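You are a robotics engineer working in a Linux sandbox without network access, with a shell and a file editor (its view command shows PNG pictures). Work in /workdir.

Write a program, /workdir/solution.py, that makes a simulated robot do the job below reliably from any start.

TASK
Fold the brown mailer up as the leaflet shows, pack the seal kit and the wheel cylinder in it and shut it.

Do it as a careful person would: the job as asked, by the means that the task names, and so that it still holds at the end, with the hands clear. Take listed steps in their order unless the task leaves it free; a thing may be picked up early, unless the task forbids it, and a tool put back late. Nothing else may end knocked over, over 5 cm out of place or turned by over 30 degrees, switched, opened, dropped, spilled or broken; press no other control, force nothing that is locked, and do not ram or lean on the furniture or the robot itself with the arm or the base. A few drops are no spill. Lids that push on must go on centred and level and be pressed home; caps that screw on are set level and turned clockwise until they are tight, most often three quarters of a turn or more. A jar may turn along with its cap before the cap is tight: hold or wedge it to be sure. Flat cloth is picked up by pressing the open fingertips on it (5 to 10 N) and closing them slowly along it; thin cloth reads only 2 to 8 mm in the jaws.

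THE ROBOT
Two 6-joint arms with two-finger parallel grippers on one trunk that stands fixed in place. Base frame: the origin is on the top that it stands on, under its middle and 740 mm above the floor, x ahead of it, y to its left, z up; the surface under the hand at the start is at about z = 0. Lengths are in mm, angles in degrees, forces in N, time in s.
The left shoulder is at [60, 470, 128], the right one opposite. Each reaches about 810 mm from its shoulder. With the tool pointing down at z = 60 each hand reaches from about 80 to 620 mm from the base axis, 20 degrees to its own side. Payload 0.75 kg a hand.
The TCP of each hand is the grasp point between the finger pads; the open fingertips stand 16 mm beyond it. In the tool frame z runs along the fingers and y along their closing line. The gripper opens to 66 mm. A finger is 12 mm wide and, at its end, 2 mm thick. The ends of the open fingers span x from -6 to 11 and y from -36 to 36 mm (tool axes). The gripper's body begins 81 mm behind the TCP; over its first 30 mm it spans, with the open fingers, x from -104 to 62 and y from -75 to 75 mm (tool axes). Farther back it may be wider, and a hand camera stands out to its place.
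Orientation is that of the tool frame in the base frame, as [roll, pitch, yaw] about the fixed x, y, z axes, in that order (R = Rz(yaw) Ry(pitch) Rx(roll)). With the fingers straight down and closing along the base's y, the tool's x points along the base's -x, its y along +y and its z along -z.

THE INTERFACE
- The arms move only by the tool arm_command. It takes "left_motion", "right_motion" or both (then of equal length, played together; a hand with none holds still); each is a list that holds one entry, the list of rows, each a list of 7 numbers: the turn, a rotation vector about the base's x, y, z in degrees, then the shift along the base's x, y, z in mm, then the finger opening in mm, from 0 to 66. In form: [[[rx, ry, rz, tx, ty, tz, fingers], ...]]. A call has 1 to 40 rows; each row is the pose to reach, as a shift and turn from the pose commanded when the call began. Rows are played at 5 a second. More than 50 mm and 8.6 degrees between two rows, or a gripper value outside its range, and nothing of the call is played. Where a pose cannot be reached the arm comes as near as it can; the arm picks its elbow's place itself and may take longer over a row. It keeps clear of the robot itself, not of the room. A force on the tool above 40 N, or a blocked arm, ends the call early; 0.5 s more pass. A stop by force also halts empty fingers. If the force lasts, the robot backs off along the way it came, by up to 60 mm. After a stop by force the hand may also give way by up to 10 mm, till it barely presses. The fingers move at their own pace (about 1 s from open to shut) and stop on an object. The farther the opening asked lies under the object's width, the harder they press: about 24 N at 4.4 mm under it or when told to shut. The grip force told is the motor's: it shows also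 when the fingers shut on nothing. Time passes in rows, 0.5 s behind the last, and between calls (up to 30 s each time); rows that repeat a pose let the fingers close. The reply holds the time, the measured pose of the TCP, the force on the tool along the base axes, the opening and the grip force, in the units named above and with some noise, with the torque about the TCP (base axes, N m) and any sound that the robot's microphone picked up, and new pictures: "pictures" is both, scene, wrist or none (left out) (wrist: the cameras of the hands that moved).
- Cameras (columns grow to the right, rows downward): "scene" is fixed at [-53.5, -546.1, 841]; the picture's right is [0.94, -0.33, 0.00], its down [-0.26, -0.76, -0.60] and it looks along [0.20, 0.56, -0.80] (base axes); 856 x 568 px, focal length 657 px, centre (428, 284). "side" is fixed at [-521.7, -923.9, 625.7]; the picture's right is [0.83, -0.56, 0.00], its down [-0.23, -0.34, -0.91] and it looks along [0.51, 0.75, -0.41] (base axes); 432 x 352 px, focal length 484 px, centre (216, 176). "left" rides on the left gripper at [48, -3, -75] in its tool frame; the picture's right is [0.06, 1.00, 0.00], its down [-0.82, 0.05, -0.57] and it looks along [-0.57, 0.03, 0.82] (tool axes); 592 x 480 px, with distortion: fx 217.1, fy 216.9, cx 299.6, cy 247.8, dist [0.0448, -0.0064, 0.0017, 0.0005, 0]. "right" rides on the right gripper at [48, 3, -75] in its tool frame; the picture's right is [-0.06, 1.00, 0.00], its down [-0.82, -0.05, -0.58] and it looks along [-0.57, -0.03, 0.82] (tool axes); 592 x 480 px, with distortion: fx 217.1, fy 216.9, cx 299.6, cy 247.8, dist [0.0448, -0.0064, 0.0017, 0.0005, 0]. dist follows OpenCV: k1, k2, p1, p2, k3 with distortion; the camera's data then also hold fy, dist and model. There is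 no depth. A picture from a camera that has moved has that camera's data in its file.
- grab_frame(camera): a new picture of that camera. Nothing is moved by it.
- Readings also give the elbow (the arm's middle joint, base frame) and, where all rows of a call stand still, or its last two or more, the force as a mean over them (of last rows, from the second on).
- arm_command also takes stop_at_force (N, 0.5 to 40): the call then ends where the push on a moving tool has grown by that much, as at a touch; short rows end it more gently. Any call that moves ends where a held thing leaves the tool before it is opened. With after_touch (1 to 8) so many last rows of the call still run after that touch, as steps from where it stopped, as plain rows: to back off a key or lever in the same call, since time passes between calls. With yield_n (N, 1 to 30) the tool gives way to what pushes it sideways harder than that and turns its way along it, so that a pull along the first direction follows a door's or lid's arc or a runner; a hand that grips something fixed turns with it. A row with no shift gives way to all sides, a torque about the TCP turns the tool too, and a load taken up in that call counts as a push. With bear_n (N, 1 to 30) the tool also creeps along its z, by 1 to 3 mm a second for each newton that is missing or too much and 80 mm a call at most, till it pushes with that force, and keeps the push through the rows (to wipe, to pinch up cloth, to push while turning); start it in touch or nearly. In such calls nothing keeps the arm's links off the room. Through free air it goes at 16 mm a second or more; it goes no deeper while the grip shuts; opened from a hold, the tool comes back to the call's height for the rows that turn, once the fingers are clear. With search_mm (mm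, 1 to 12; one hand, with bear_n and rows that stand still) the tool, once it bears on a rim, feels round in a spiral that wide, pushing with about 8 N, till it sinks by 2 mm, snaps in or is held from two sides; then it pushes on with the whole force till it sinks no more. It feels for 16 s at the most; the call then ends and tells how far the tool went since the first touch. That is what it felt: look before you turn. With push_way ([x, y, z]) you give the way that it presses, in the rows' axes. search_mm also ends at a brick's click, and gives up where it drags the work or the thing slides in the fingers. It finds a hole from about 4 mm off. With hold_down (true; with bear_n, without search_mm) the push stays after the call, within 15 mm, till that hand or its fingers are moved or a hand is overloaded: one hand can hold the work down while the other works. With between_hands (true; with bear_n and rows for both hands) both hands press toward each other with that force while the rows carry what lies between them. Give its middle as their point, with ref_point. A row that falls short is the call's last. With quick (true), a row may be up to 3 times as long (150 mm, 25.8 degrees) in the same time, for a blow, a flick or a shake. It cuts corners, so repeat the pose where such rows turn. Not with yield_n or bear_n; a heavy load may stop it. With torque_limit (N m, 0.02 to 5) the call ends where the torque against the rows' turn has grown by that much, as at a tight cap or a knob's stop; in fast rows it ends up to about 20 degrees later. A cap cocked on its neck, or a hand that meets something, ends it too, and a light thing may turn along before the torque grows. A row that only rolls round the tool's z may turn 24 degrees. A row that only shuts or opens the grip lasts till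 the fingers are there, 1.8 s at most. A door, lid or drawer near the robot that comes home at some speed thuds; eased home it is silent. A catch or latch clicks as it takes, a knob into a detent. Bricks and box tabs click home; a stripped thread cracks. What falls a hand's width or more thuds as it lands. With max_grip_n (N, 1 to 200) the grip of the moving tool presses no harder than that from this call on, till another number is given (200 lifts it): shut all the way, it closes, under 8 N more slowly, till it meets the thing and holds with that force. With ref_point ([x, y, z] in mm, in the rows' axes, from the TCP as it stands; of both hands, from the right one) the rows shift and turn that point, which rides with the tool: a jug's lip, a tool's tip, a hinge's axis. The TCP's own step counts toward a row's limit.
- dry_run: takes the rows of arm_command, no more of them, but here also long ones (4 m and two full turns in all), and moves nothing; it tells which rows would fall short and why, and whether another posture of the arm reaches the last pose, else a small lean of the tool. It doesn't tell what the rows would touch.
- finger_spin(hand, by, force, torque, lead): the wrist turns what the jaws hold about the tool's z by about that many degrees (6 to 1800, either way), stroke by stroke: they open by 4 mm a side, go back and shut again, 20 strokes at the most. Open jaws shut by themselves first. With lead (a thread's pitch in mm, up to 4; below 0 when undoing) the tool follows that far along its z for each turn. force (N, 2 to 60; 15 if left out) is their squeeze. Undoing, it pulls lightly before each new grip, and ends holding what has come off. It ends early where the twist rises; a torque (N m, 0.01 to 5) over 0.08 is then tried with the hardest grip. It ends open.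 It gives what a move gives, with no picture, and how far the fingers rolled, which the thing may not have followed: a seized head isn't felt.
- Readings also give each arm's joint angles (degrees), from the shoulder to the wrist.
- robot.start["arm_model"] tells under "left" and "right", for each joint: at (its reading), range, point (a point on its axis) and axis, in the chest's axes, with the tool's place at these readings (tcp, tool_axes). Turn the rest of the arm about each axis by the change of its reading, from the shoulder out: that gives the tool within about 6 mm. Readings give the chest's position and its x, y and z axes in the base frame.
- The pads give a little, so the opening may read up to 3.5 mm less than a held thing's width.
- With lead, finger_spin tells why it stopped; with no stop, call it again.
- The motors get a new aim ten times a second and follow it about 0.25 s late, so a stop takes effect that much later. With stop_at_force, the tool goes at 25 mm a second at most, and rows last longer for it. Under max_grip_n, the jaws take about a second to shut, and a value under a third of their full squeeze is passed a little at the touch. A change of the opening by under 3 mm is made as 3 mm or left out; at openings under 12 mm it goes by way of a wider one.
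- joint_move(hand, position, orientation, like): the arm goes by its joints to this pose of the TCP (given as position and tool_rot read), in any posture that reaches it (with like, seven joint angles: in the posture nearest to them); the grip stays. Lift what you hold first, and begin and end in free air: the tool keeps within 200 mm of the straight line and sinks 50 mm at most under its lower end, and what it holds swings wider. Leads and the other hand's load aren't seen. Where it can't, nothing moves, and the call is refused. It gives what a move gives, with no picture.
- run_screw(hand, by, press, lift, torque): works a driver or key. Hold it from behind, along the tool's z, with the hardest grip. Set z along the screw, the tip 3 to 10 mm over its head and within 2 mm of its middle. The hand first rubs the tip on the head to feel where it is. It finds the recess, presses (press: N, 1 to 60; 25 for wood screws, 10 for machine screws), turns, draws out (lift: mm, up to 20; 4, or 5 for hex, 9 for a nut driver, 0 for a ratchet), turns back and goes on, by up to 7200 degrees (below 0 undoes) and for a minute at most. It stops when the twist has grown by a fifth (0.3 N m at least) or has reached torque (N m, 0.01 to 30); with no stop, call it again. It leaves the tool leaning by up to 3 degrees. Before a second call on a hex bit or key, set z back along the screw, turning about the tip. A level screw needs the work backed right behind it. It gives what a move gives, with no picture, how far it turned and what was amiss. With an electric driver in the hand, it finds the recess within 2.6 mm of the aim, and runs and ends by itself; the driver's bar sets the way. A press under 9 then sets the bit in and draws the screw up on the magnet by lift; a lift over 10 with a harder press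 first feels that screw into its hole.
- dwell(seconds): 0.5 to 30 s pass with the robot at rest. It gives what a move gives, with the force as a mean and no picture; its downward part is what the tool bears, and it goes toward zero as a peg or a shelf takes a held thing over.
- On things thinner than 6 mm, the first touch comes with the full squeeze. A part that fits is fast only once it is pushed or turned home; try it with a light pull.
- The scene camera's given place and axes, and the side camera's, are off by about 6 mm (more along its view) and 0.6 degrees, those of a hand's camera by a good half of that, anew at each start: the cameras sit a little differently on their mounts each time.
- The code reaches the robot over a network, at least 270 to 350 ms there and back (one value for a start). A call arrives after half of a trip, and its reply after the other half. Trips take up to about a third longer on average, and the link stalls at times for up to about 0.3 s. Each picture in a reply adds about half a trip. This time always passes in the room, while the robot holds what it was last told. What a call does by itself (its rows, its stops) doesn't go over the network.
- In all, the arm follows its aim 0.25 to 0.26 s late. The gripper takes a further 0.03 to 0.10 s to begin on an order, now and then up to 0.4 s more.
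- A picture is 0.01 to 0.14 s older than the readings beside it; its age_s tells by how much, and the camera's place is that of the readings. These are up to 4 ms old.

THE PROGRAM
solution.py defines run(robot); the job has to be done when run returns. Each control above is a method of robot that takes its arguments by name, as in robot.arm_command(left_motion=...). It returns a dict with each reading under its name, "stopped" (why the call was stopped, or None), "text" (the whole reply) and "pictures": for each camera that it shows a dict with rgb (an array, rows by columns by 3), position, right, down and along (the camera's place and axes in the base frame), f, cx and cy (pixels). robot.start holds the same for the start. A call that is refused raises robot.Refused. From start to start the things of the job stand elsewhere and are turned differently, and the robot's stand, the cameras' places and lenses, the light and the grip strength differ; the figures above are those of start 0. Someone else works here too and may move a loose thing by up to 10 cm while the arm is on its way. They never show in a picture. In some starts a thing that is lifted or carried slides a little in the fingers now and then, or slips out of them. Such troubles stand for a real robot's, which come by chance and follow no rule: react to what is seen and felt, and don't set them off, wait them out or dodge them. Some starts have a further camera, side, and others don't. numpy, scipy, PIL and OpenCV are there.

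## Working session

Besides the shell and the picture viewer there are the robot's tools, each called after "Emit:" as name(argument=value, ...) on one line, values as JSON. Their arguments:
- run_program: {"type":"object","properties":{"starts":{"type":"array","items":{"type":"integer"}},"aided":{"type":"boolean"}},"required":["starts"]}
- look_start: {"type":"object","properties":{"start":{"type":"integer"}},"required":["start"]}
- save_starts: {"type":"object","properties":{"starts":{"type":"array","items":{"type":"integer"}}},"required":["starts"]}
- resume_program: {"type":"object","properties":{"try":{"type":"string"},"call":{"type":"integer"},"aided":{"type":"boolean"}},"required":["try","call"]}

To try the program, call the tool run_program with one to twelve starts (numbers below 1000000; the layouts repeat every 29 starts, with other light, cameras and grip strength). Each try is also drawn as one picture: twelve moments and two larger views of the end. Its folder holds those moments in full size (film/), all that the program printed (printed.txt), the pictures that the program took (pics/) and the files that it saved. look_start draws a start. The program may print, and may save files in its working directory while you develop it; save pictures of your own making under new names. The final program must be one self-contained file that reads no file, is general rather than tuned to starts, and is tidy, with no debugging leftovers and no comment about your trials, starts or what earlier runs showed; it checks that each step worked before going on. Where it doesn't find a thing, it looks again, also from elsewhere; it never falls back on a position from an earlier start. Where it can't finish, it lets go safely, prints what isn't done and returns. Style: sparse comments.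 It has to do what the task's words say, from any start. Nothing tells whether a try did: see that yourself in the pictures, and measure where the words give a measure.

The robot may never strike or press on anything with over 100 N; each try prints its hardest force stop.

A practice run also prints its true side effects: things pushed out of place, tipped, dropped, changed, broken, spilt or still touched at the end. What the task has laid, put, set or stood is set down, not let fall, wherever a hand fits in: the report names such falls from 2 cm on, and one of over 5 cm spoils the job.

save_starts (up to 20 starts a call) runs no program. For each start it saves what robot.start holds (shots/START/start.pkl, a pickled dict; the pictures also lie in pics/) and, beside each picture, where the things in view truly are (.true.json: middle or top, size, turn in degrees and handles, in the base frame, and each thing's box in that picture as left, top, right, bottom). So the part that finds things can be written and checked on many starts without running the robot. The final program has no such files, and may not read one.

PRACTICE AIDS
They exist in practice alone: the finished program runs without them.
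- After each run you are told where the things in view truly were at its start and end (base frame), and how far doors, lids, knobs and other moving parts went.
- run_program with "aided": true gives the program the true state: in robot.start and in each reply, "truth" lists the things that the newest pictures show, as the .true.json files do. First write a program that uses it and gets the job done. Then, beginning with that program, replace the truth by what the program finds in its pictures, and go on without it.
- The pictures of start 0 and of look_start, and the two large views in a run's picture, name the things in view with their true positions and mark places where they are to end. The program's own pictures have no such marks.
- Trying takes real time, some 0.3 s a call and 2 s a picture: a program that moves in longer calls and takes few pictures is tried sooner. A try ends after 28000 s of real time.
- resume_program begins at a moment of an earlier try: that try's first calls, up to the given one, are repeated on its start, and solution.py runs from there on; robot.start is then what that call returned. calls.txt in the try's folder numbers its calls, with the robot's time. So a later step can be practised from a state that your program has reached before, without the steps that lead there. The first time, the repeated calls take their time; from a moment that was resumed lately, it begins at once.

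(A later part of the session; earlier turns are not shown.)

```bash
cd /workdir; cat dev/geo.py dev/box.py dev/arm.py
```

```text
import copy, itertools
import numpy as np, cv2
from scipy.spatial.transform import Rotation as Rot
A = lambda *v: np.array(v, float)
UP = A(0, 0, 1)
def unit(v):
    v = np.asarray(v, float); return v / np.maximum(np.linalg.norm(v, axis=-1, keepdims=True), 1e-9)
def rpy(v): return Rot.from_euler('xyz', v, degrees=True).as_matrix()
def rotv(v): return cv2.Rodrigues(np.radians(np.asarray(v, float)))[0]
def logr(R): return Rot.from_matrix(R).as_rotvec(degrees=True)
def Rz(a): return rotv([0, 0, a])
def grid(*axes): return np.array(list(itertools.product(*axes)), float)
def mirrored(half): return half + [(u, -v) for u, v in half[::-1] if v]
def panels():
    """name: (parent, point on the crease, way in which the flat panel points, outline)"""
    P = dict(base=(None, (0, 0), (1, 0), mirrored([(-51.5, 88.2), (51.5, 88.2)])),
             front=('base', (-51.5, 0), (-1, 0), mirrored([(-106, 0), (-109, 7.4), (-116.6, 10.5), (-116.6, 85), (-51.5, 85)])),
             back=('base', (51.5, 0), (1, 0), mirrored([(51.5, 85), (116.5, 85)])),
             lid=('back', (116.5, 0), (1, 0), mirrored([(116.5, 77), (216.1, 77)])),
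             tuck=('lid', (216.1, 0), (1, 0), mirrored([(216.1, 72.6), (255, 72.4), (263, 70), (268.5, 65.6), (272.3, 60), (274.2, 52)])))
    ear = [(54.5, 85), (58, 132.3), (98.4, 132.3), (113, 106.3), (114.8, 85)]
    wing = [(120, 77), (124.5, 97.7), (131.8, 108.4), (141, 118), (150.7, 126), (160.3, 132.8), (189.5, 132.9), (209, 77)]
    band = lambda w0, v0, w1, v1: [(-w0, v0), (-w1, v1), (w1, v1), (w0, v0)]
    for s, n in ((1, 'L'), (-1, 'R')):
        for name, parent, v, poly in (('fear', 'front', 85, [(-u, v) for u, v in ear]), ('bear', 'back', 85, ear), ('wing', 'lid', 77, wing),
                                      ('outer', 'base', 88.2, band(52.9, 88.2, 52.9, 153.2)), ('top', 'outer' + n, 153.2, band(48.7, 153.2, 48.7, 160)),
                                      ('inner', 'top' + n, 160, band(48.7, 160, 45.7, 223))):
            P[name + n] = (parent, (0, s * v), (0, s), [(u, s * v) for u, v in poly])
    return P
PANELS = panels()
class Mailer:
    """Pose and crease angles. Its frame: origin under the middle of the floor, u toward the lid, v to the left."""
    def __init__(s):
        s.p, s.yaw, s.angle = np.zeros(3), 0., dict.fromkeys(PANELS, 0.)
    def at(s, *p): return s.p + Rz(s.yaw) @ A(*p)
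    def way(s, *p): return Rz(s.yaw) @ A(*p)
    def local(s, p): return (p - s.p) @ Rz(s.yaw)
    def aim(s, heading, tilt, roll=0): return aim(heading + s.yaw, tilt, roll)
    def frames(s, **angle):
        F = {}
        for name, (parent, at, out, _) in PANELS.items():
            if parent is None: F[name] = Rz(s.yaw), s.p; continue
            R, t = F[parent]; h = A(*at, 1.5); Q = rotv(A(out[1], -out[0], 0) * angle.get(name, s.angle[name]))
            F[name] = R @ Q, t + R @ (h - Q @ h)
        return F
    def on(s, name, u, v, z=1.5, **angle):
        R, t = s.frames(**angle)[name]; return R @ A(u, v, z) + t
def frame(z, x):
    z = unit(z); x = unit(np.asarray(x, float) - z * np.dot(x, z))
    return np.column_stack([x, np.cross(z, x), z])
DOWN = frame([0, 0, -1], [-1, 0, 0])
def aim(heading, tilt, roll=0):
    """Fingers lean by tilt from straight down toward heading; at roll 0 they close across that heading."""
    return Rz(heading) @ rotv([0, -tilt, 0]) @ Rz(roll) @ DOWN
JOINTS = [0, 1, 3, 4, 5, 6]
TIP = A(2., 0, 16)
class Kin:
    def __init__(s, m, chest):
        s.q0 = A(*m['at'])[JOINTS]; s.range = np.array(m['range'], float)[JOINTS] + (1.5, -1.5)
        s.axis = [unit(m['axis'][j]) for j in JOINTS]; s.point = [A(*m['point'][j]) + chest for j in JOINTS]
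        s.tcp = A(*m['tcp']) + chest
        U, _, V = np.linalg.svd(np.array(m['tool_axes'], float).T); s.tool = U @ V
    def warped(s, e):
        """The same arm with errors in the zeros of its joints, and with its foot shifted and tilted."""
        k = copy.copy(s); Q = rotv(e[9:12]); move = lambda p: Q @ (p - s.point[0]) + s.point[0] + e[6:9]
        k.q0, k.axis, k.point, k.tcp, k.tool = s.q0 - e[:6], [Q @ a for a in s.axis], [move(p) for p in s.point], move(s.tcp), Q @ s.tool
        return k
    def fk(s, q, full=False):
        R, t, ax, pt = np.eye(3), np.zeros(3), [], []
        for a0, p0, d in zip(s.axis, s.point, q - s.q0):
            a, p = R @ a0, R @ p0 + t; ax.append(a); pt.append(p)
            Q = rotv(a * d); R = Q @ R; t = Q @ (t - p) + p
        p, R = R @ s.tcp + t, R @ s.tool
        if not full: return p, R
        ax, pt = np.array(ax), np.array(pt)
        return p, R, np.r_[np.radians(np.cross(ax, p - pt)).T, ax.T], pt
    def ik(s, p, R, q, turn=3, off=A(0, 0, 0)):
        W = A(1, 1, 1, turn, turn, turn)
        for _ in range(60):
            p1, R1, J, _ = s.fk(q, True); p1 = p1 + R1 @ off
            if off.any(): J[:3] += np.radians(np.cross(J[3:].T, R1 @ off)).T
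            e = np.r_[p - p1, np.degrees(cv2.Rodrigues(R @ R1.T)[0].ravel())] * W
            if np.abs(e).max() < .02: break
            pull = (J.T @ (W * e)); J = J * W[:, None] * np.where(pull > 0, q < s.range[:, 1], q > s.range[:, 0]); d = np.linalg.solve(J.T @ J + np.eye(6) * .01, J.T @ e)
            q = np.clip(q + d * 15 / max(15, np.abs(d).max()), *s.range.T)
        return q, np.abs(e).max()
    def solve(s, p, R):
        """Joint angles for a pose with the wrist bent downward, or None."""
        w = p - R[:, 2] * 200 - s.point[0]; w0 = s.point[4] - s.point[0]
        q1 = s.q0[0] + s.axis[0][2] * ((np.degrees(np.arctan2(w[1], w[0]) - np.arctan2(w0[1], w0[0])) + 180) % 360 - 180)
        for q6 in (0, 120, -120):
            q, err = s.ik(p, R, A(q1, 10, 100, 0, 60, q6))
            if err < 1 and q[4] > 0 and abs(q[3]) < 150: return q
class Hand:
    def __init__(s, bot, name):
        s.bot, s.name = bot, name
        s.real = s.kin = Kin(bot.last['arm_model'][name], A(0, 0, round(bot.last['chest position'][2])))
        s.way = np.zeros(6); s.bias = np.zeros(6)
        s.drag = A(.22, 1., .45, .12, .18, .05); s.doubt = np.array([np.diag([.1, (.35 * f) ** 2]) for f in s.drag]); s.learnt = s.q()
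        s.aim = s.q(); s.cmd = s.kin.fk(s.aim + s.lead(s.aim))
        s.grip = float(np.clip(round(s.width()), 0, 66))
    def get(s, k): return np.array(s.bot.last[s.name + '_' + k], float)
    def width(s): return float(s.get('gripper_width'))
    def read(s): return s.get('position'), rpy(s.get('tool_rot'))
    def q(s):
        q = s.get('joint angles')[JOINTS]; p, R, J, _ = s.kin.fk(q, True); J = J[:3]
        return q + J.T @ np.linalg.solve(J @ J.T + np.eye(3) * .3, s.get('position') - p)
    def true(s): return s.real.fk(s.q())
    def tip(s, off=TIP):
        p, R = s.true(); return p + R @ off
    def lead(s, q):
        """How far the command has to run ahead of each joint: sag under the arm's weight and friction."""
        r = s.stretch(q)
        return A(0, -.55 * r, -.45, 0, -.05, 0) + s.drag * s.way * A(1, .35 + .75 * r, 1, 1, 1, 1) + s.bias
    def stretch(s, q):
        pt = s.kin.fk(q, True)[3]; return np.linalg.norm(pt[4, :2] - pt[0, :2]) / 450
    def learn(s):
        """Takes what the joints still lack, at rest in free air, into the estimates of sag and friction."""
        q = s.q(); miss = s.aim - q; moved = np.abs(q - s.learnt).max()
        for j, w in enumerate(s.way * A(1, .35 + .75 * s.stretch(q), 1, 1, 1, 1)):
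            P = s.doubt[j] + np.diag([.02 + min(moved, 40) * .002, .0005]); H = A(1, w); K = P @ H / (H @ P @ H)
            s.bias[j] = np.clip(s.bias[j] + K[0] * miss[j], -3, 3); s.drag[j] = np.clip(s.drag[j] + K[1] * miss[j], 0, 2); s.doubt[j] = P - np.outer(K, H @ P)
        s.aim = s.learnt = q
    def rebase(s):
        s.cmd = s.read(); s.aim = s.q(); s.way = np.zeros(6); s.bias = np.zeros(6)
    def sunk(s, by): s.cmd = s.cmd[0] + by, s.cmd[1]
    def aimed(s, off=TIP):
        p, R = s.real.fk(s.aim); return p + R @ off, R
    def rows(s, way, speed, turn, off):
        p, R = s.aimed(off); q = s.aim; g = s.grip; out = []
        for w in way:
            w = (*w, None, None)
            p1 = p if w[0] is None else np.asarray(w[0], float); R1 = R if w[1] is None else w[1]; g1 = g if w[2] is None else w[2]
            d = logr(R1 @ R.T)
            n = max(1, int(np.ceil(max(np.linalg.norm(p1 - p) / speed, np.linalg.norm(d) / turn) - 1e-3)))
            for k in range(1, n + 1):
                Rk = rotv(d * k / n) @ R; pk = p + (p1 - p) * k / n
                last = q; q, err = s.real.ik(pk - Rk @ off, Rk, q)
                if err > 1: log('UNREACHABLE', s.name, pk, q, err); q, err = s.real.ik(pk, Rk, last, .6, off)
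                if err > 20 or np.abs(q - last).max() > 60: raise Blocked
                out.append((q, g + (g1 - g) * k / n))
            p, R, g = p1, R1, g1
        return out
    def swing(s, p, R, grip, off=TIP):
        """Rows to a pose far off: the point goes straight, the wrist turns the way its joints allow."""
        q0, q1 = s.aim, s.real.solve(p - R @ off, R); p0 = s.aimed(off)[0]
        if q1 is None or abs(q1 - q0)[3:].max() < 60: return [(p, R, grip)]
        Rs = [s.real.fk(q0 + (q1 - q0) * t)[1] for t in np.linspace(0, 1, 9)]
        return [(p0 + (p - p0) * k / 8, Rs[k], grip) for k in range(1, 9)]
    def play(s, rows):
        p0, R0 = s.cmd; out = []
        for q, s.grip in rows:
            s.way = np.clip(s.way + (q - s.aim) / .08, -1, 1); s.aim = q
            p, R = s.kin.fk(q + s.lead(q)); step, turn = p - s.cmd[0], logr(R @ s.cmd[1].T)
            k = 1 / max(1, np.linalg.norm(step) / 49, np.linalg.norm(turn) / 8.5)
            s.cmd = p, R = s.cmd[0] + k * step, rotv(k * turn) @ s.cmd[1]
            out.append([*map(float, logr(R @ R0.T)), *map(float, p - p0), float(s.grip)])
        return [out]
class Blocked(Exception):
    """A move met something."""
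class Lost(Blocked):
    """The mailer is not where it was thought to be."""
class Failed(Exception):
    """A step cannot be done."""
DOWNWARD = dict(push_way=[0, 0, -1])
class Bot:
    def __init__(s, robot):
        s.r = robot; s.last = robot.start; s.box = Mailer(); s.holds = {}; s.seated, s.packed = set(), set(); s.clicks = 0; s.station = s.load = None
        s.L, s.R = s.hands = Hand(s, 'left'), Hand(s, 'right')
    def call(s, name, **a):
        r = getattr(s.r, name)(**a)
        if 'left_position' in r: s.last = r
        s.clicks += 'click' in r.get('text', '')
        return r
    def go(s, ways, speed=30, turn=6.5, hold=1, off=TIP, renew=True, **kw):
        """Moves hands through waypoints (place, orientation, opening). It goes on after a stop that was not their fault."""
        rows = {h: h.rows(w, speed, turn, off) for h, w in ways.items()}; n = max(len(v) for v in rows.values()) + hold; i = stops = 0
        for v in rows.values(): v += [v[-1]] * (n - len(v))
        while i < n:
            r = s.call('arm_command', **{h.name + '_motion': h.play(v[i:i + 40]) for h, v in rows.items()}, **kw)
            if not r['stopped']:
                for h in ways:
                    if h.name + ' hand out of reach' in r['text']: h.rebase()
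                i += 40; continue
            stops += 1; guilty = [h for h in s.hands if '(%s hand)' % h.name in r['text'] and 'left the tool' not in r['stopped']]
            for h in s.hands: h.rebase()
            for h in list(s.holds):
                tag, force = s.holds.pop(h)
                if h in ways: continue
                if renew and force: before = h.tip(); s.press([h], force * (.85 if h in guilty else 1), tag); s.box.p = s.box.p + (h.tip() - before) * (.8, .8, 0)
                else: s.holds[h] = None if tag != 'wall' else tag, 0
            if stops > 2 or any(h in ways for h in guilty): raise Blocked
            i += int(np.argmin(sum(np.array([np.abs(q - h.aim).max() for q, _ in v[i:i + 40]]) for h, v in rows.items())))
        return r
    def press(s, hands, force, tag):
        """Bears down on the work, and keeps doing so."""
        for f in force * A(1, .8, .6):
            try: s.go({h: [(None,)] for h in hands}, hold=7, bear_n=float(f), **DOWNWARD); break
            except Blocked: continue
        s.holds.update(dict.fromkeys(hands, (tag, f)))
    def holding(s, h, tag): return s.holds.get(h, (None,))[0] == tag
    def settle(s, goals, off=TIP, tol=1., n=3):
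        for _ in range(n):
            bad = {h: [g] for h, g in goals.items() if np.linalg.norm(h.tip(off) - g[0]) > tol}
            for h in goals: h.learn()
            if not bad: break
            s.go(bad, off=off)
    def resync(s, h):
        """Sets the commanded pose anew, in free air, after pressing has shifted it."""
        s.holds.pop(h, None); h.cmd = p, R = h.kin.fk(h.aim + h.lead(h.aim))
        try: s.call('joint_move', hand=h.name, position=[*map(float, p)], orientation=[*map(float, Rot.from_matrix(R).as_euler('xyz', degrees=True))])
        except s.r.Refused: log('REFUSED'); h.cmd = h.kin.fk(h.q() + h.lead(h.aim)); h.aim = h.q()
```

```bash
cd /workdir; cat dev/act.py dev/track.py dev/goods.py
```

```text
def pad(R, width): return finger(R, -UP, width)
def finger(R, way, width):
    """The tip of the finger that lies toward a way."""
    return TIP + A(0, width / 2, 0) * np.sign(R[:, 1] @ way + 1e-9)
def corners(R, width): return (grid((-6, 11), (-width / 2 - 2, width / 2 + 2), (16,)) - TIP) @ R.T
def sole(R, width=0):
    """The lowest point of the fingertips, from their middle."""
    C = corners(R, width); w = np.exp(C[:, 2].min() - C[:, 2]); return A(*(w @ C / w.sum())[:2], C[:, 2].min())
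def give(h):
    """How far the arm yields upward, in mm per N."""
    return .1 + .9 * (np.linalg.norm((h.tip() - h.kin.point[0])[:2]) / 600) ** 2
def travel(b, h, *poses, grip=0, off=TIP):
    for p, R in poses: b.go({h: h.swing(p, R, grip, off)}, off=off, hold=0)
def touch(b, h, p, R, off):
    """Sets a fingertip lightly on the table."""
    p = p + ((R @ (off - TIP))[2] - sole(R, h.grip)[2]) * UP
    b.go({h: [(p + 20 * UP, R), (p + 9 * UP,)]}, off=off, speed=8)
    b.settle({h: (p + 6 * UP, R)}, off=off, n=2)
    b.go({h: [(p - max(2, 3 * give(h)) * UP,)]}, off=off, speed=4)
    for _ in range(4):
        z = h.tip(off)[2]; b.go({h: [(h.aimed(off)[0] - 1.5 * UP,)]}, off=off)
        if z - h.tip(off)[2] < .4: break
    log('  touch', h.name[0], 'z %.1f give %.2f pen %.1f' % (h.tip(off)[2] - p[2], give(h), (h.tip(off) - h.aimed(off)[0])[2]), 'F', h.get('force'))
def hold(b, goals, force, tag):
    """Presses on the card with the fingertips."""
    low = {h: p - sole(R, h.grip) for h, (p, R) in goals.items()}
    b.go({h: [(low[h] + 24 * UP, goals[h][1]), (low[h] + 8 * UP,)] for h in goals}, speed=14)
    b.settle({h: (low[h] + 5 * UP, goals[h][1]) for h in goals}, tol=2, n=1)
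    b.go({h: [(low[h],)] for h in goals}, speed=4, hold=0); b.press(goals, force, tag)
    for h in goals: log('  hold', h.name[0], b.box.local(h.tip() - low[h] + b.box.p), 'F', h.get('force'))
def let_go(b, hands, by=60):
    """Lifts off the card. Shut fingertips rock on the way, as they can catch in it."""
    hands = [h for h in hands if h in b.holds]
    def way(h):
        p, R = h.tip(), h.aimed()[1]; rock = [(p + z * UP, R @ rotv([0, a, 0])) for z, a in ((8, 0), (14, 16), (21, -3)) if h.grip == 0]
        return rock + [(p + 25 * UP, R), (p + 25 * UP - (by - 25) * R[:, 2],)]
    if hands: b.go({h: way(h) for h in hands}, speed=20, hold=0)
    for h in hands: b.resync(h)
def sink(b, h, z):
    """Lowers the hand in small steps till it rests on something, or down to z."""
    lag = lambda: h.tip()[2] - h.aimed()[0][2]; free = lag()
    while h.aimed()[0][2] > z and lag() < free + 2: b.go({h: [(h.aimed()[0] - 1.8 * UP,)]}, hold=0)
    log('  sank', h.tip(), 'lag %.1f %.1f' % (free, lag()), h.get('force'))
def back_out(b, h):
    """Draws a hand that is near the work back along its fingers."""
    for _ in range(3):
        p, R = h.true(); b.holds.pop(h, None)
        if p[2] > 230 or np.linalg.norm(p - b.box.p) > 260 and p[2] > 90: break
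        try:
            if h.get('gripper_force') > 4 and h.width() > 2: b.go({h: [(None, None, min(66, h.width() + 14))]}, hold=3, max_grip_n=200)
            b.go({h: [(h.tip() - 25 * R[:, 2],), (h.tip() - 75 * R[:, 2] + 10 * UP,)]}, speed=12, max_grip_n=200); break
        except Blocked: continue
    b.resync(h)
def follow(b, h, way, off=TIP, most=28, near=2.5, tries=3):
    """Goes through poses under load, one at a time, and leads by what the arm has yielded so far."""
    lag, start = np.zeros(3), b.box.p
    for k, (p, *rest) in enumerate(way + way[-1:] * tries):
        p = p + b.box.p - start
        b.go({h: [(p + lag, *rest)]}, speed=9, off=off, hold=0); lack = p - h.tip(off)
        if k >= len(way) - 1: log('    lack', lack @ Rz(b.box.yaw), 'lag', lag @ Rz(b.box.yaw), 'F', (h.get('force') @ Rz(b.box.yaw)).round(), 'other', (b.L if h is b.R else b.R).get('force').round())
        if k >= len(way) - 1 and np.linalg.norm(lack) < near: break
        lag = lag + .85 * lack; lag *= min(1, most / np.linalg.norm(lag))
def steer(b, h, way, loose=A(0, 0, 0), **kw):
    """Like follow, but with time for the fingers at each pose. Along loose the hand may stay off."""
    lag, start = np.zeros(3), b.box.p
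    for p, *rest in way:
        p = p + b.box.p - start; b.go({h: [(p + lag, *rest)]}, speed=10, **kw); lack = p - h.tip(); lag += .7 * (lack - loose * (loose @ lack)); peek(b, 'steer', h.name)
    return lag
def arc(at, a0, a1, step=9): return [at(a) for a in np.linspace(a0, a1, int(abs(a1 - a0) / step) + 2)[1:]]
def blend(m, a0, a1, R0, R1): return lambda a: m.aim(*(A(*R0) + (A(*R1) - R0) * np.clip((a - a0) / (a1 - a0), 0, 1)))
FLANKS = np.array([(x, y * (2 + .44 * d), -d) for d in np.arange(0, 60, 1.) for x in (min(-8, -5 - .33 * d), max(9, 5 + .33 * d)) for y in (-1, 1)])
def face(m, name, u, v, R, top=99, inner=False):
    """Where the shut fingertips are when they, or their flanks up to top above them, bear on a panel's outer (or inner) face, for each angle of its crease."""
    _, _, out, shape = PANELS[name]; rest = max(np.dot(shape, out)) - np.dot((u, v), out)
    def at(a, **others):
        F, t = m.frames(**{name: a}, **others)[name]; n = F[:, 2] * (-1 if inner else 1); Q = R(a) if callable(R) else R; P = FLANKS @ Q.T
        return F @ A(u, v, 3 * inner) + t - n * (P @ n)[(P @ F @ A(*out, 0) < rest) & (P[:, 2] < top)].max(), Q
    return at
def clasp(b, h, pose):
    """Takes an upright wall in the jaws from above."""
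    p, Q = pose(); travel(b, h, (p - 80 * Q[:, 2], Q), grip=40); look(b); p, Q = pose()
    b.settle({h: (p - 45 * Q[:, 2], Q)}, n=2); b.go({h: [(p,)]}, speed=12); b.settle({h: (p, Q)}, n=1, tol=2); b.go({h: [(None, None, 0)]}, hold=6)
def unclasp(b, h):
    b.go({h: [(None, None, 36)]}, hold=3); b.go({h: [(h.tip() - 80 * h.true()[1][:, 2],)]}, speed=15, hold=0); b.resync(h)
STATIONS = dict(back=(148, 166, 53), front=(270, 158, 11), R=(236, 162, 8), L=(264, 58, 0))
def carry(b, h, pose, station, slack=6, **expect):
    """Slides the mailer to a station by one of its walls. The wall bends before the mailer follows, so a second try aims beyond."""
    m, b.station = b.box, station; x, y, yaw = STATIONS[station]; lead = np.zeros(3)
    for k in range(5):
        miss = A(x, y, 0) - m.p
        if abs(yaw - m.yaw) < 2.5 + k and np.linalg.norm(miss) < slack + 3 * k: return
        if k == 4: raise Failed
        if k: lead += .7 * miss * min(1, 25 / np.linalg.norm(miss))
        clasp(b, h, pose); before = A(*m.p[:2], m.yaw); R = Rz(yaw - m.yaw); goal = A(x, y, 1.5) + lead + R @ (h.tip() - m.p), R @ h.aimed()[1]
        b.go({h: [goal]}, speed=14, turn=3.5); b.settle({h: goal}, n=1, tol=2); show(b, 'carried', h); unclasp(b, h); look(b, place=A(x, y, yaw), was=before, **expect)
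class Side:
    """The mailer as seen for the work on one side. Figures are given for the right one and mirrored for the left."""
    def __init__(s, b, end):
        s.m, s.end, s.k = b.box, end, 1 if end == 'R' else -1; s.work, s.hold = (b.R, b.L)[::s.k]
    def n(s, name): return name if name in PANELS else name + s.end
    def all(s, **angles): return {s.n(k): a for k, a in angles.items()}
    def at(s, u, v, z): return s.m.at(u, v * s.k, z)
    def way(s, u, v, z): return s.m.way(u, v * s.k, z)
    def aim(s, heading, tilt, roll): return s.m.aim(heading * s.k, tilt, roll * s.k)
    def on(s, name, u, v, z=1.5, **angles): return s.m.on(s.n(name), u, v * s.k, z, **s.all(**angles))
    def face(s, name, u, v, R, **kw): return face(s.m, s.n(name), u, v * s.k, R, **kw)
    def angle(s, name): return s.m.angle[s.n(name)]
SLACK = dict(scene=(1., .15), left=(1., .3), right=(1., .3))
SEATED = dict(outer=90, top=80, inner=99.5, fear=89.5, bear=89.5)
LIMITS = [dict(outer=(-15, 96), front=(-5, 106), back=(-5, 106), lid=(-45, 101)).get(k.rstrip('LR'), (-75, 125)) for k in PANELS]
def stride(j):
    """The turn of a crease that moves the farthest edge by 6 mm."""
    return min(7, 340 / ((RIM_AT[MOVES[j, RIM_PANEL]] - CREASE_AT[j, :2]) @ list(PANELS.values())[j][2]).max())
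def rate(views, place, bends):
    """How well a shape fits the pictures, less how unlikely it is."""
    F = layout(place, bends.x); total = -3 * np.log1p(((bends.x - bends.mean) / bends.doubt) ** 2).sum()
    for v in views:
        _, P, across, open_ = v.edges(F)
        if not len(P): continue
        inner, outer, *line = v.at(v.pixel(P + A(-3.2, 3.2, -1.6, 0, 1.6)[:, None, None] * across))
        step = np.minimum(np.hypot(*(inner - outer)[:, :2].T) / .3, 1) * np.minimum(1, np.where(open_, 2 - 2 * outer[:, 2], 1))
        groove = np.clip((np.minimum(inner[:, 0], outer[:, 0]) - np.min(line, 0)[:, 0]) / .2, 0, 1) * ~open_
        total += np.nansum((.85 * step + .4 * groove) * np.minimum(1, 2 * inner[:, 2]) - np.where(open_, .38, .3))
    return total
def bend_search(views, place, bends, j, lo, hi):
    """Tries the angles of one crease. Returns how much the fit has gained."""
    def score(a): bends.x[j] = a; return rate(views, place, bends)
    angles = [bends.x[j], *np.arange(max(lo, LIMITS[j][0]), min(hi, LIMITS[j][1]), stride(j))]; scores = [score(a) for a in angles]
    bends.x[j] = angles[np.argmax(scores)]; return max(scores) - scores[0]
def fit(views, x, bends, before):
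    """Fits pose and creases, from near the right place. Creases that may have moved are tried from their former angle to past the one expected."""
    for reach, step in (((28, 9), (7, 3)), ((6, 3), (3, 1.5))): x = place_search(views, x, bends.x, reach, step, A(*x[:2], 0))
    for v in views: v.learn(layout(x, bends.x))
    for j in np.flatnonzero(bends.doubt > 4.5): bend_search(views, x, bends, j, min(before[j], bends.x[j]) - 1.5 * bends.doubt[j], max(before[j], bends.x[j]) + 1.5 * bends.doubt[j])
    place, mean = Guess(x, (8, 8, 3)), bends.mean
    for v in views: v.place = place
    for _ in range(2):
        bends.mean = np.where(np.abs(bends.x - mean) > 2 * bends.doubt, bends.x, mean); refine(views, bends, (6, 4))
        for v in views: v.learn(layout(place.x, bends.x))
        refine(views, bends, (3,)); gain = 0
        for j in np.flatnonzero(bends.doubt > 1):
            good, seen = support(views, MOVES[j])
            if seen - good > max(4, .35 * seen): gain += bend_search(views, place.x, bends, j, bends.x[j] - 35, bends.x[j] + 35)
        if gain < 1.5: break
    else: refine(views, bends, (5, 3))
    good, seen = support(views); bends.mean = mean
    return rate(views, place.x, bends), good / (seen + 10), place.x, bends.x
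def look(b, doubt=12, place=None, was=None, others=(), **expect):
    """Updates the mailer from all cameras. expect gives the creases that were bent, others further shapes that it may have, place where it was slid to."""
    m = b.box; views = [take_view(b, name, slack) for name, slack in SLACK.items()]; before = A(*m.angle.values())
    fixed = {k + end: a for end in b.seated for k, a in SEATED.items()}; now = A(*m.p[:2], m.yaw); found = []
    shapes = [A(*{**m.angle, **expect, **k, **fixed}.values()) for k in ({}, *others)]
    spread = [.1 if k in fixed or k == 'base' else doubt if k in expect and k[:3] != 'top' else 3 for k in PANELS]; reaches = [None, ((60, 21), (10, 3)), ((150, 50), (15, 6))]
    if place is not None: now = was * .15 + place * .85; reaches[0] = (20 + .3 * np.linalg.norm((place - was)[:2]), 6 + .3 * abs(place[2] - was[2])), (8, 3)
    for reach in reaches:
        for k, shape in enumerate(shapes):
            for v in views: v.own.x = np.zeros(6); v.update(); v.learn(None if reach else layout(now, shape))
            x = place_search(views, now, shape, *reach, A(*now[:2], 0)) if reach else now
            bends = Guess(shape, spread); score, *rest = fit(views, x, bends, shape if k else before); found.append((score - 3 * (k > 0), *rest))
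        _, share, x, angles = max(found, key=lambda k: k[0])
        if share > .68: break
    log('  seen %.2f' % share, len(found))
    if share <= .4: m.angle.update(expect); raise Lost
    m.p, m.yaw = A(*x[:2], 0), x[2]; m.angle.update(zip(PANELS, angles))
    if place is None and (np.linalg.norm((x - now)[:2]) > 35 or abs(x[2] - now[2]) > 12): raise Lost
KIT, CYLINDER = 'seal kit', 'wheel cylinder'
OUTLINE = {KIT: (73, 47, 8), CYLINDER: (76, 28, 13)}
def plan(v, centre, yaw, half):
    """Blue light and brownness of a picture as seen from above, on the level of centre and turned by yaw, a pixel to the mm."""
    R = Rz(yaw); H = v.M.T @ np.c_[R[:, :2], centre - R @ A(half, half, 0) - v.p]
    flat = cv2.GaussianBlur(cv2.warpPerspective(v.img, H, (2 * half + 1,) * 2, flags=cv2.INTER_LINEAR | cv2.WARP_INVERSE_MAP, borderValue=(np.nan,) * 3), (5, 5), 0)
    return flat[..., 0] - flat[..., 1] / 5, flat[..., 1]
def locate(v, name, near, reach):
    """Looks for a patch of the thing's size that is less brown than the wood round it. near is on the level that it lies on. Returns place and yaw, or None."""
    length, width, height = OUTLINE[name]; half = int(reach + 50); blue, brown = plan(v, near + height * UP, 0, half); seen = np.isfinite(brown); found = []
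    if seen.sum() < 3000: return None
    unseen = cv2.dilate(np.uint8(~seen), np.ones((7, 7)))
    for cut in np.percentile(brown[seen], 70) - A(.2, .35, .5, .65):
        cool = cv2.morphologyEx(np.uint8(brown < cut), cv2.MORPH_OPEN, cv2.getStructuringElement(cv2.MORPH_ELLIPSE, (13, 13)))
        for c in cv2.findContours(cool, cv2.RETR_EXTERNAL, cv2.CHAIN_APPROX_NONE)[0]:
            M = cv2.moments(c)
            if not .6 < M['m00'] / length / width < 1.6: continue
            patch = cv2.fillPoly(cool * 0, [c], 1); ring = (cv2.dilate(patch, np.ones((21, 21))) > patch) & seen; shine = np.nanpercentile(blue[patch > 0], 20) - np.median(blue[ring])
            if (shine > 0) != (name == KIT): continue
            yaw = np.degrees(np.arctan2(2 * M['mu11'], M['mu20'] - M['mu02'])) / 2; size = np.ptp(c[:, 0] @ Rz(yaw)[:2, :2], axis=0) + 1
            misfit = np.hypot(*(size - (length, width)) / (12, 7)) + 5 * max(0, .8 - M['m00'] / size.prod()) + 5 * unseen[c[:, 0, 1], c[:, 0, 0]].mean()
            found.append((misfit, near + A(M['m10'], M['m01'], 0) / M['m00'] - A(half, half, 0), yaw))
    misfit, *place = min(found, key=lambda k: k[0], default=(9,))
    return place if misfit < 2 else None
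def slide(v, name, centre, yaw):
    """How far along its length a held thing lies from centre, which is under its middle. It has to hang over card."""
    length, height = {KIT: (72, 16), CYLINDER: (86, 14)}[name]; brown = plan(v, centre + height * UP, yaw, 80)[1][78:83].mean(0); shifts = np.arange(-24, 25)
    rise = lambda x: np.clip(np.nan_to_num(brown[x + 1:x + 6].mean() - brown[x - 5:x].mean()), -.4, .4)
    score = np.array([rise(80 + d + length // 2) - rise(80 + d - length // 2) for d in shifts]) - .004 * np.abs(shifts)
    return shifts[score.argmax()] if score.max() > .3 else 0
```

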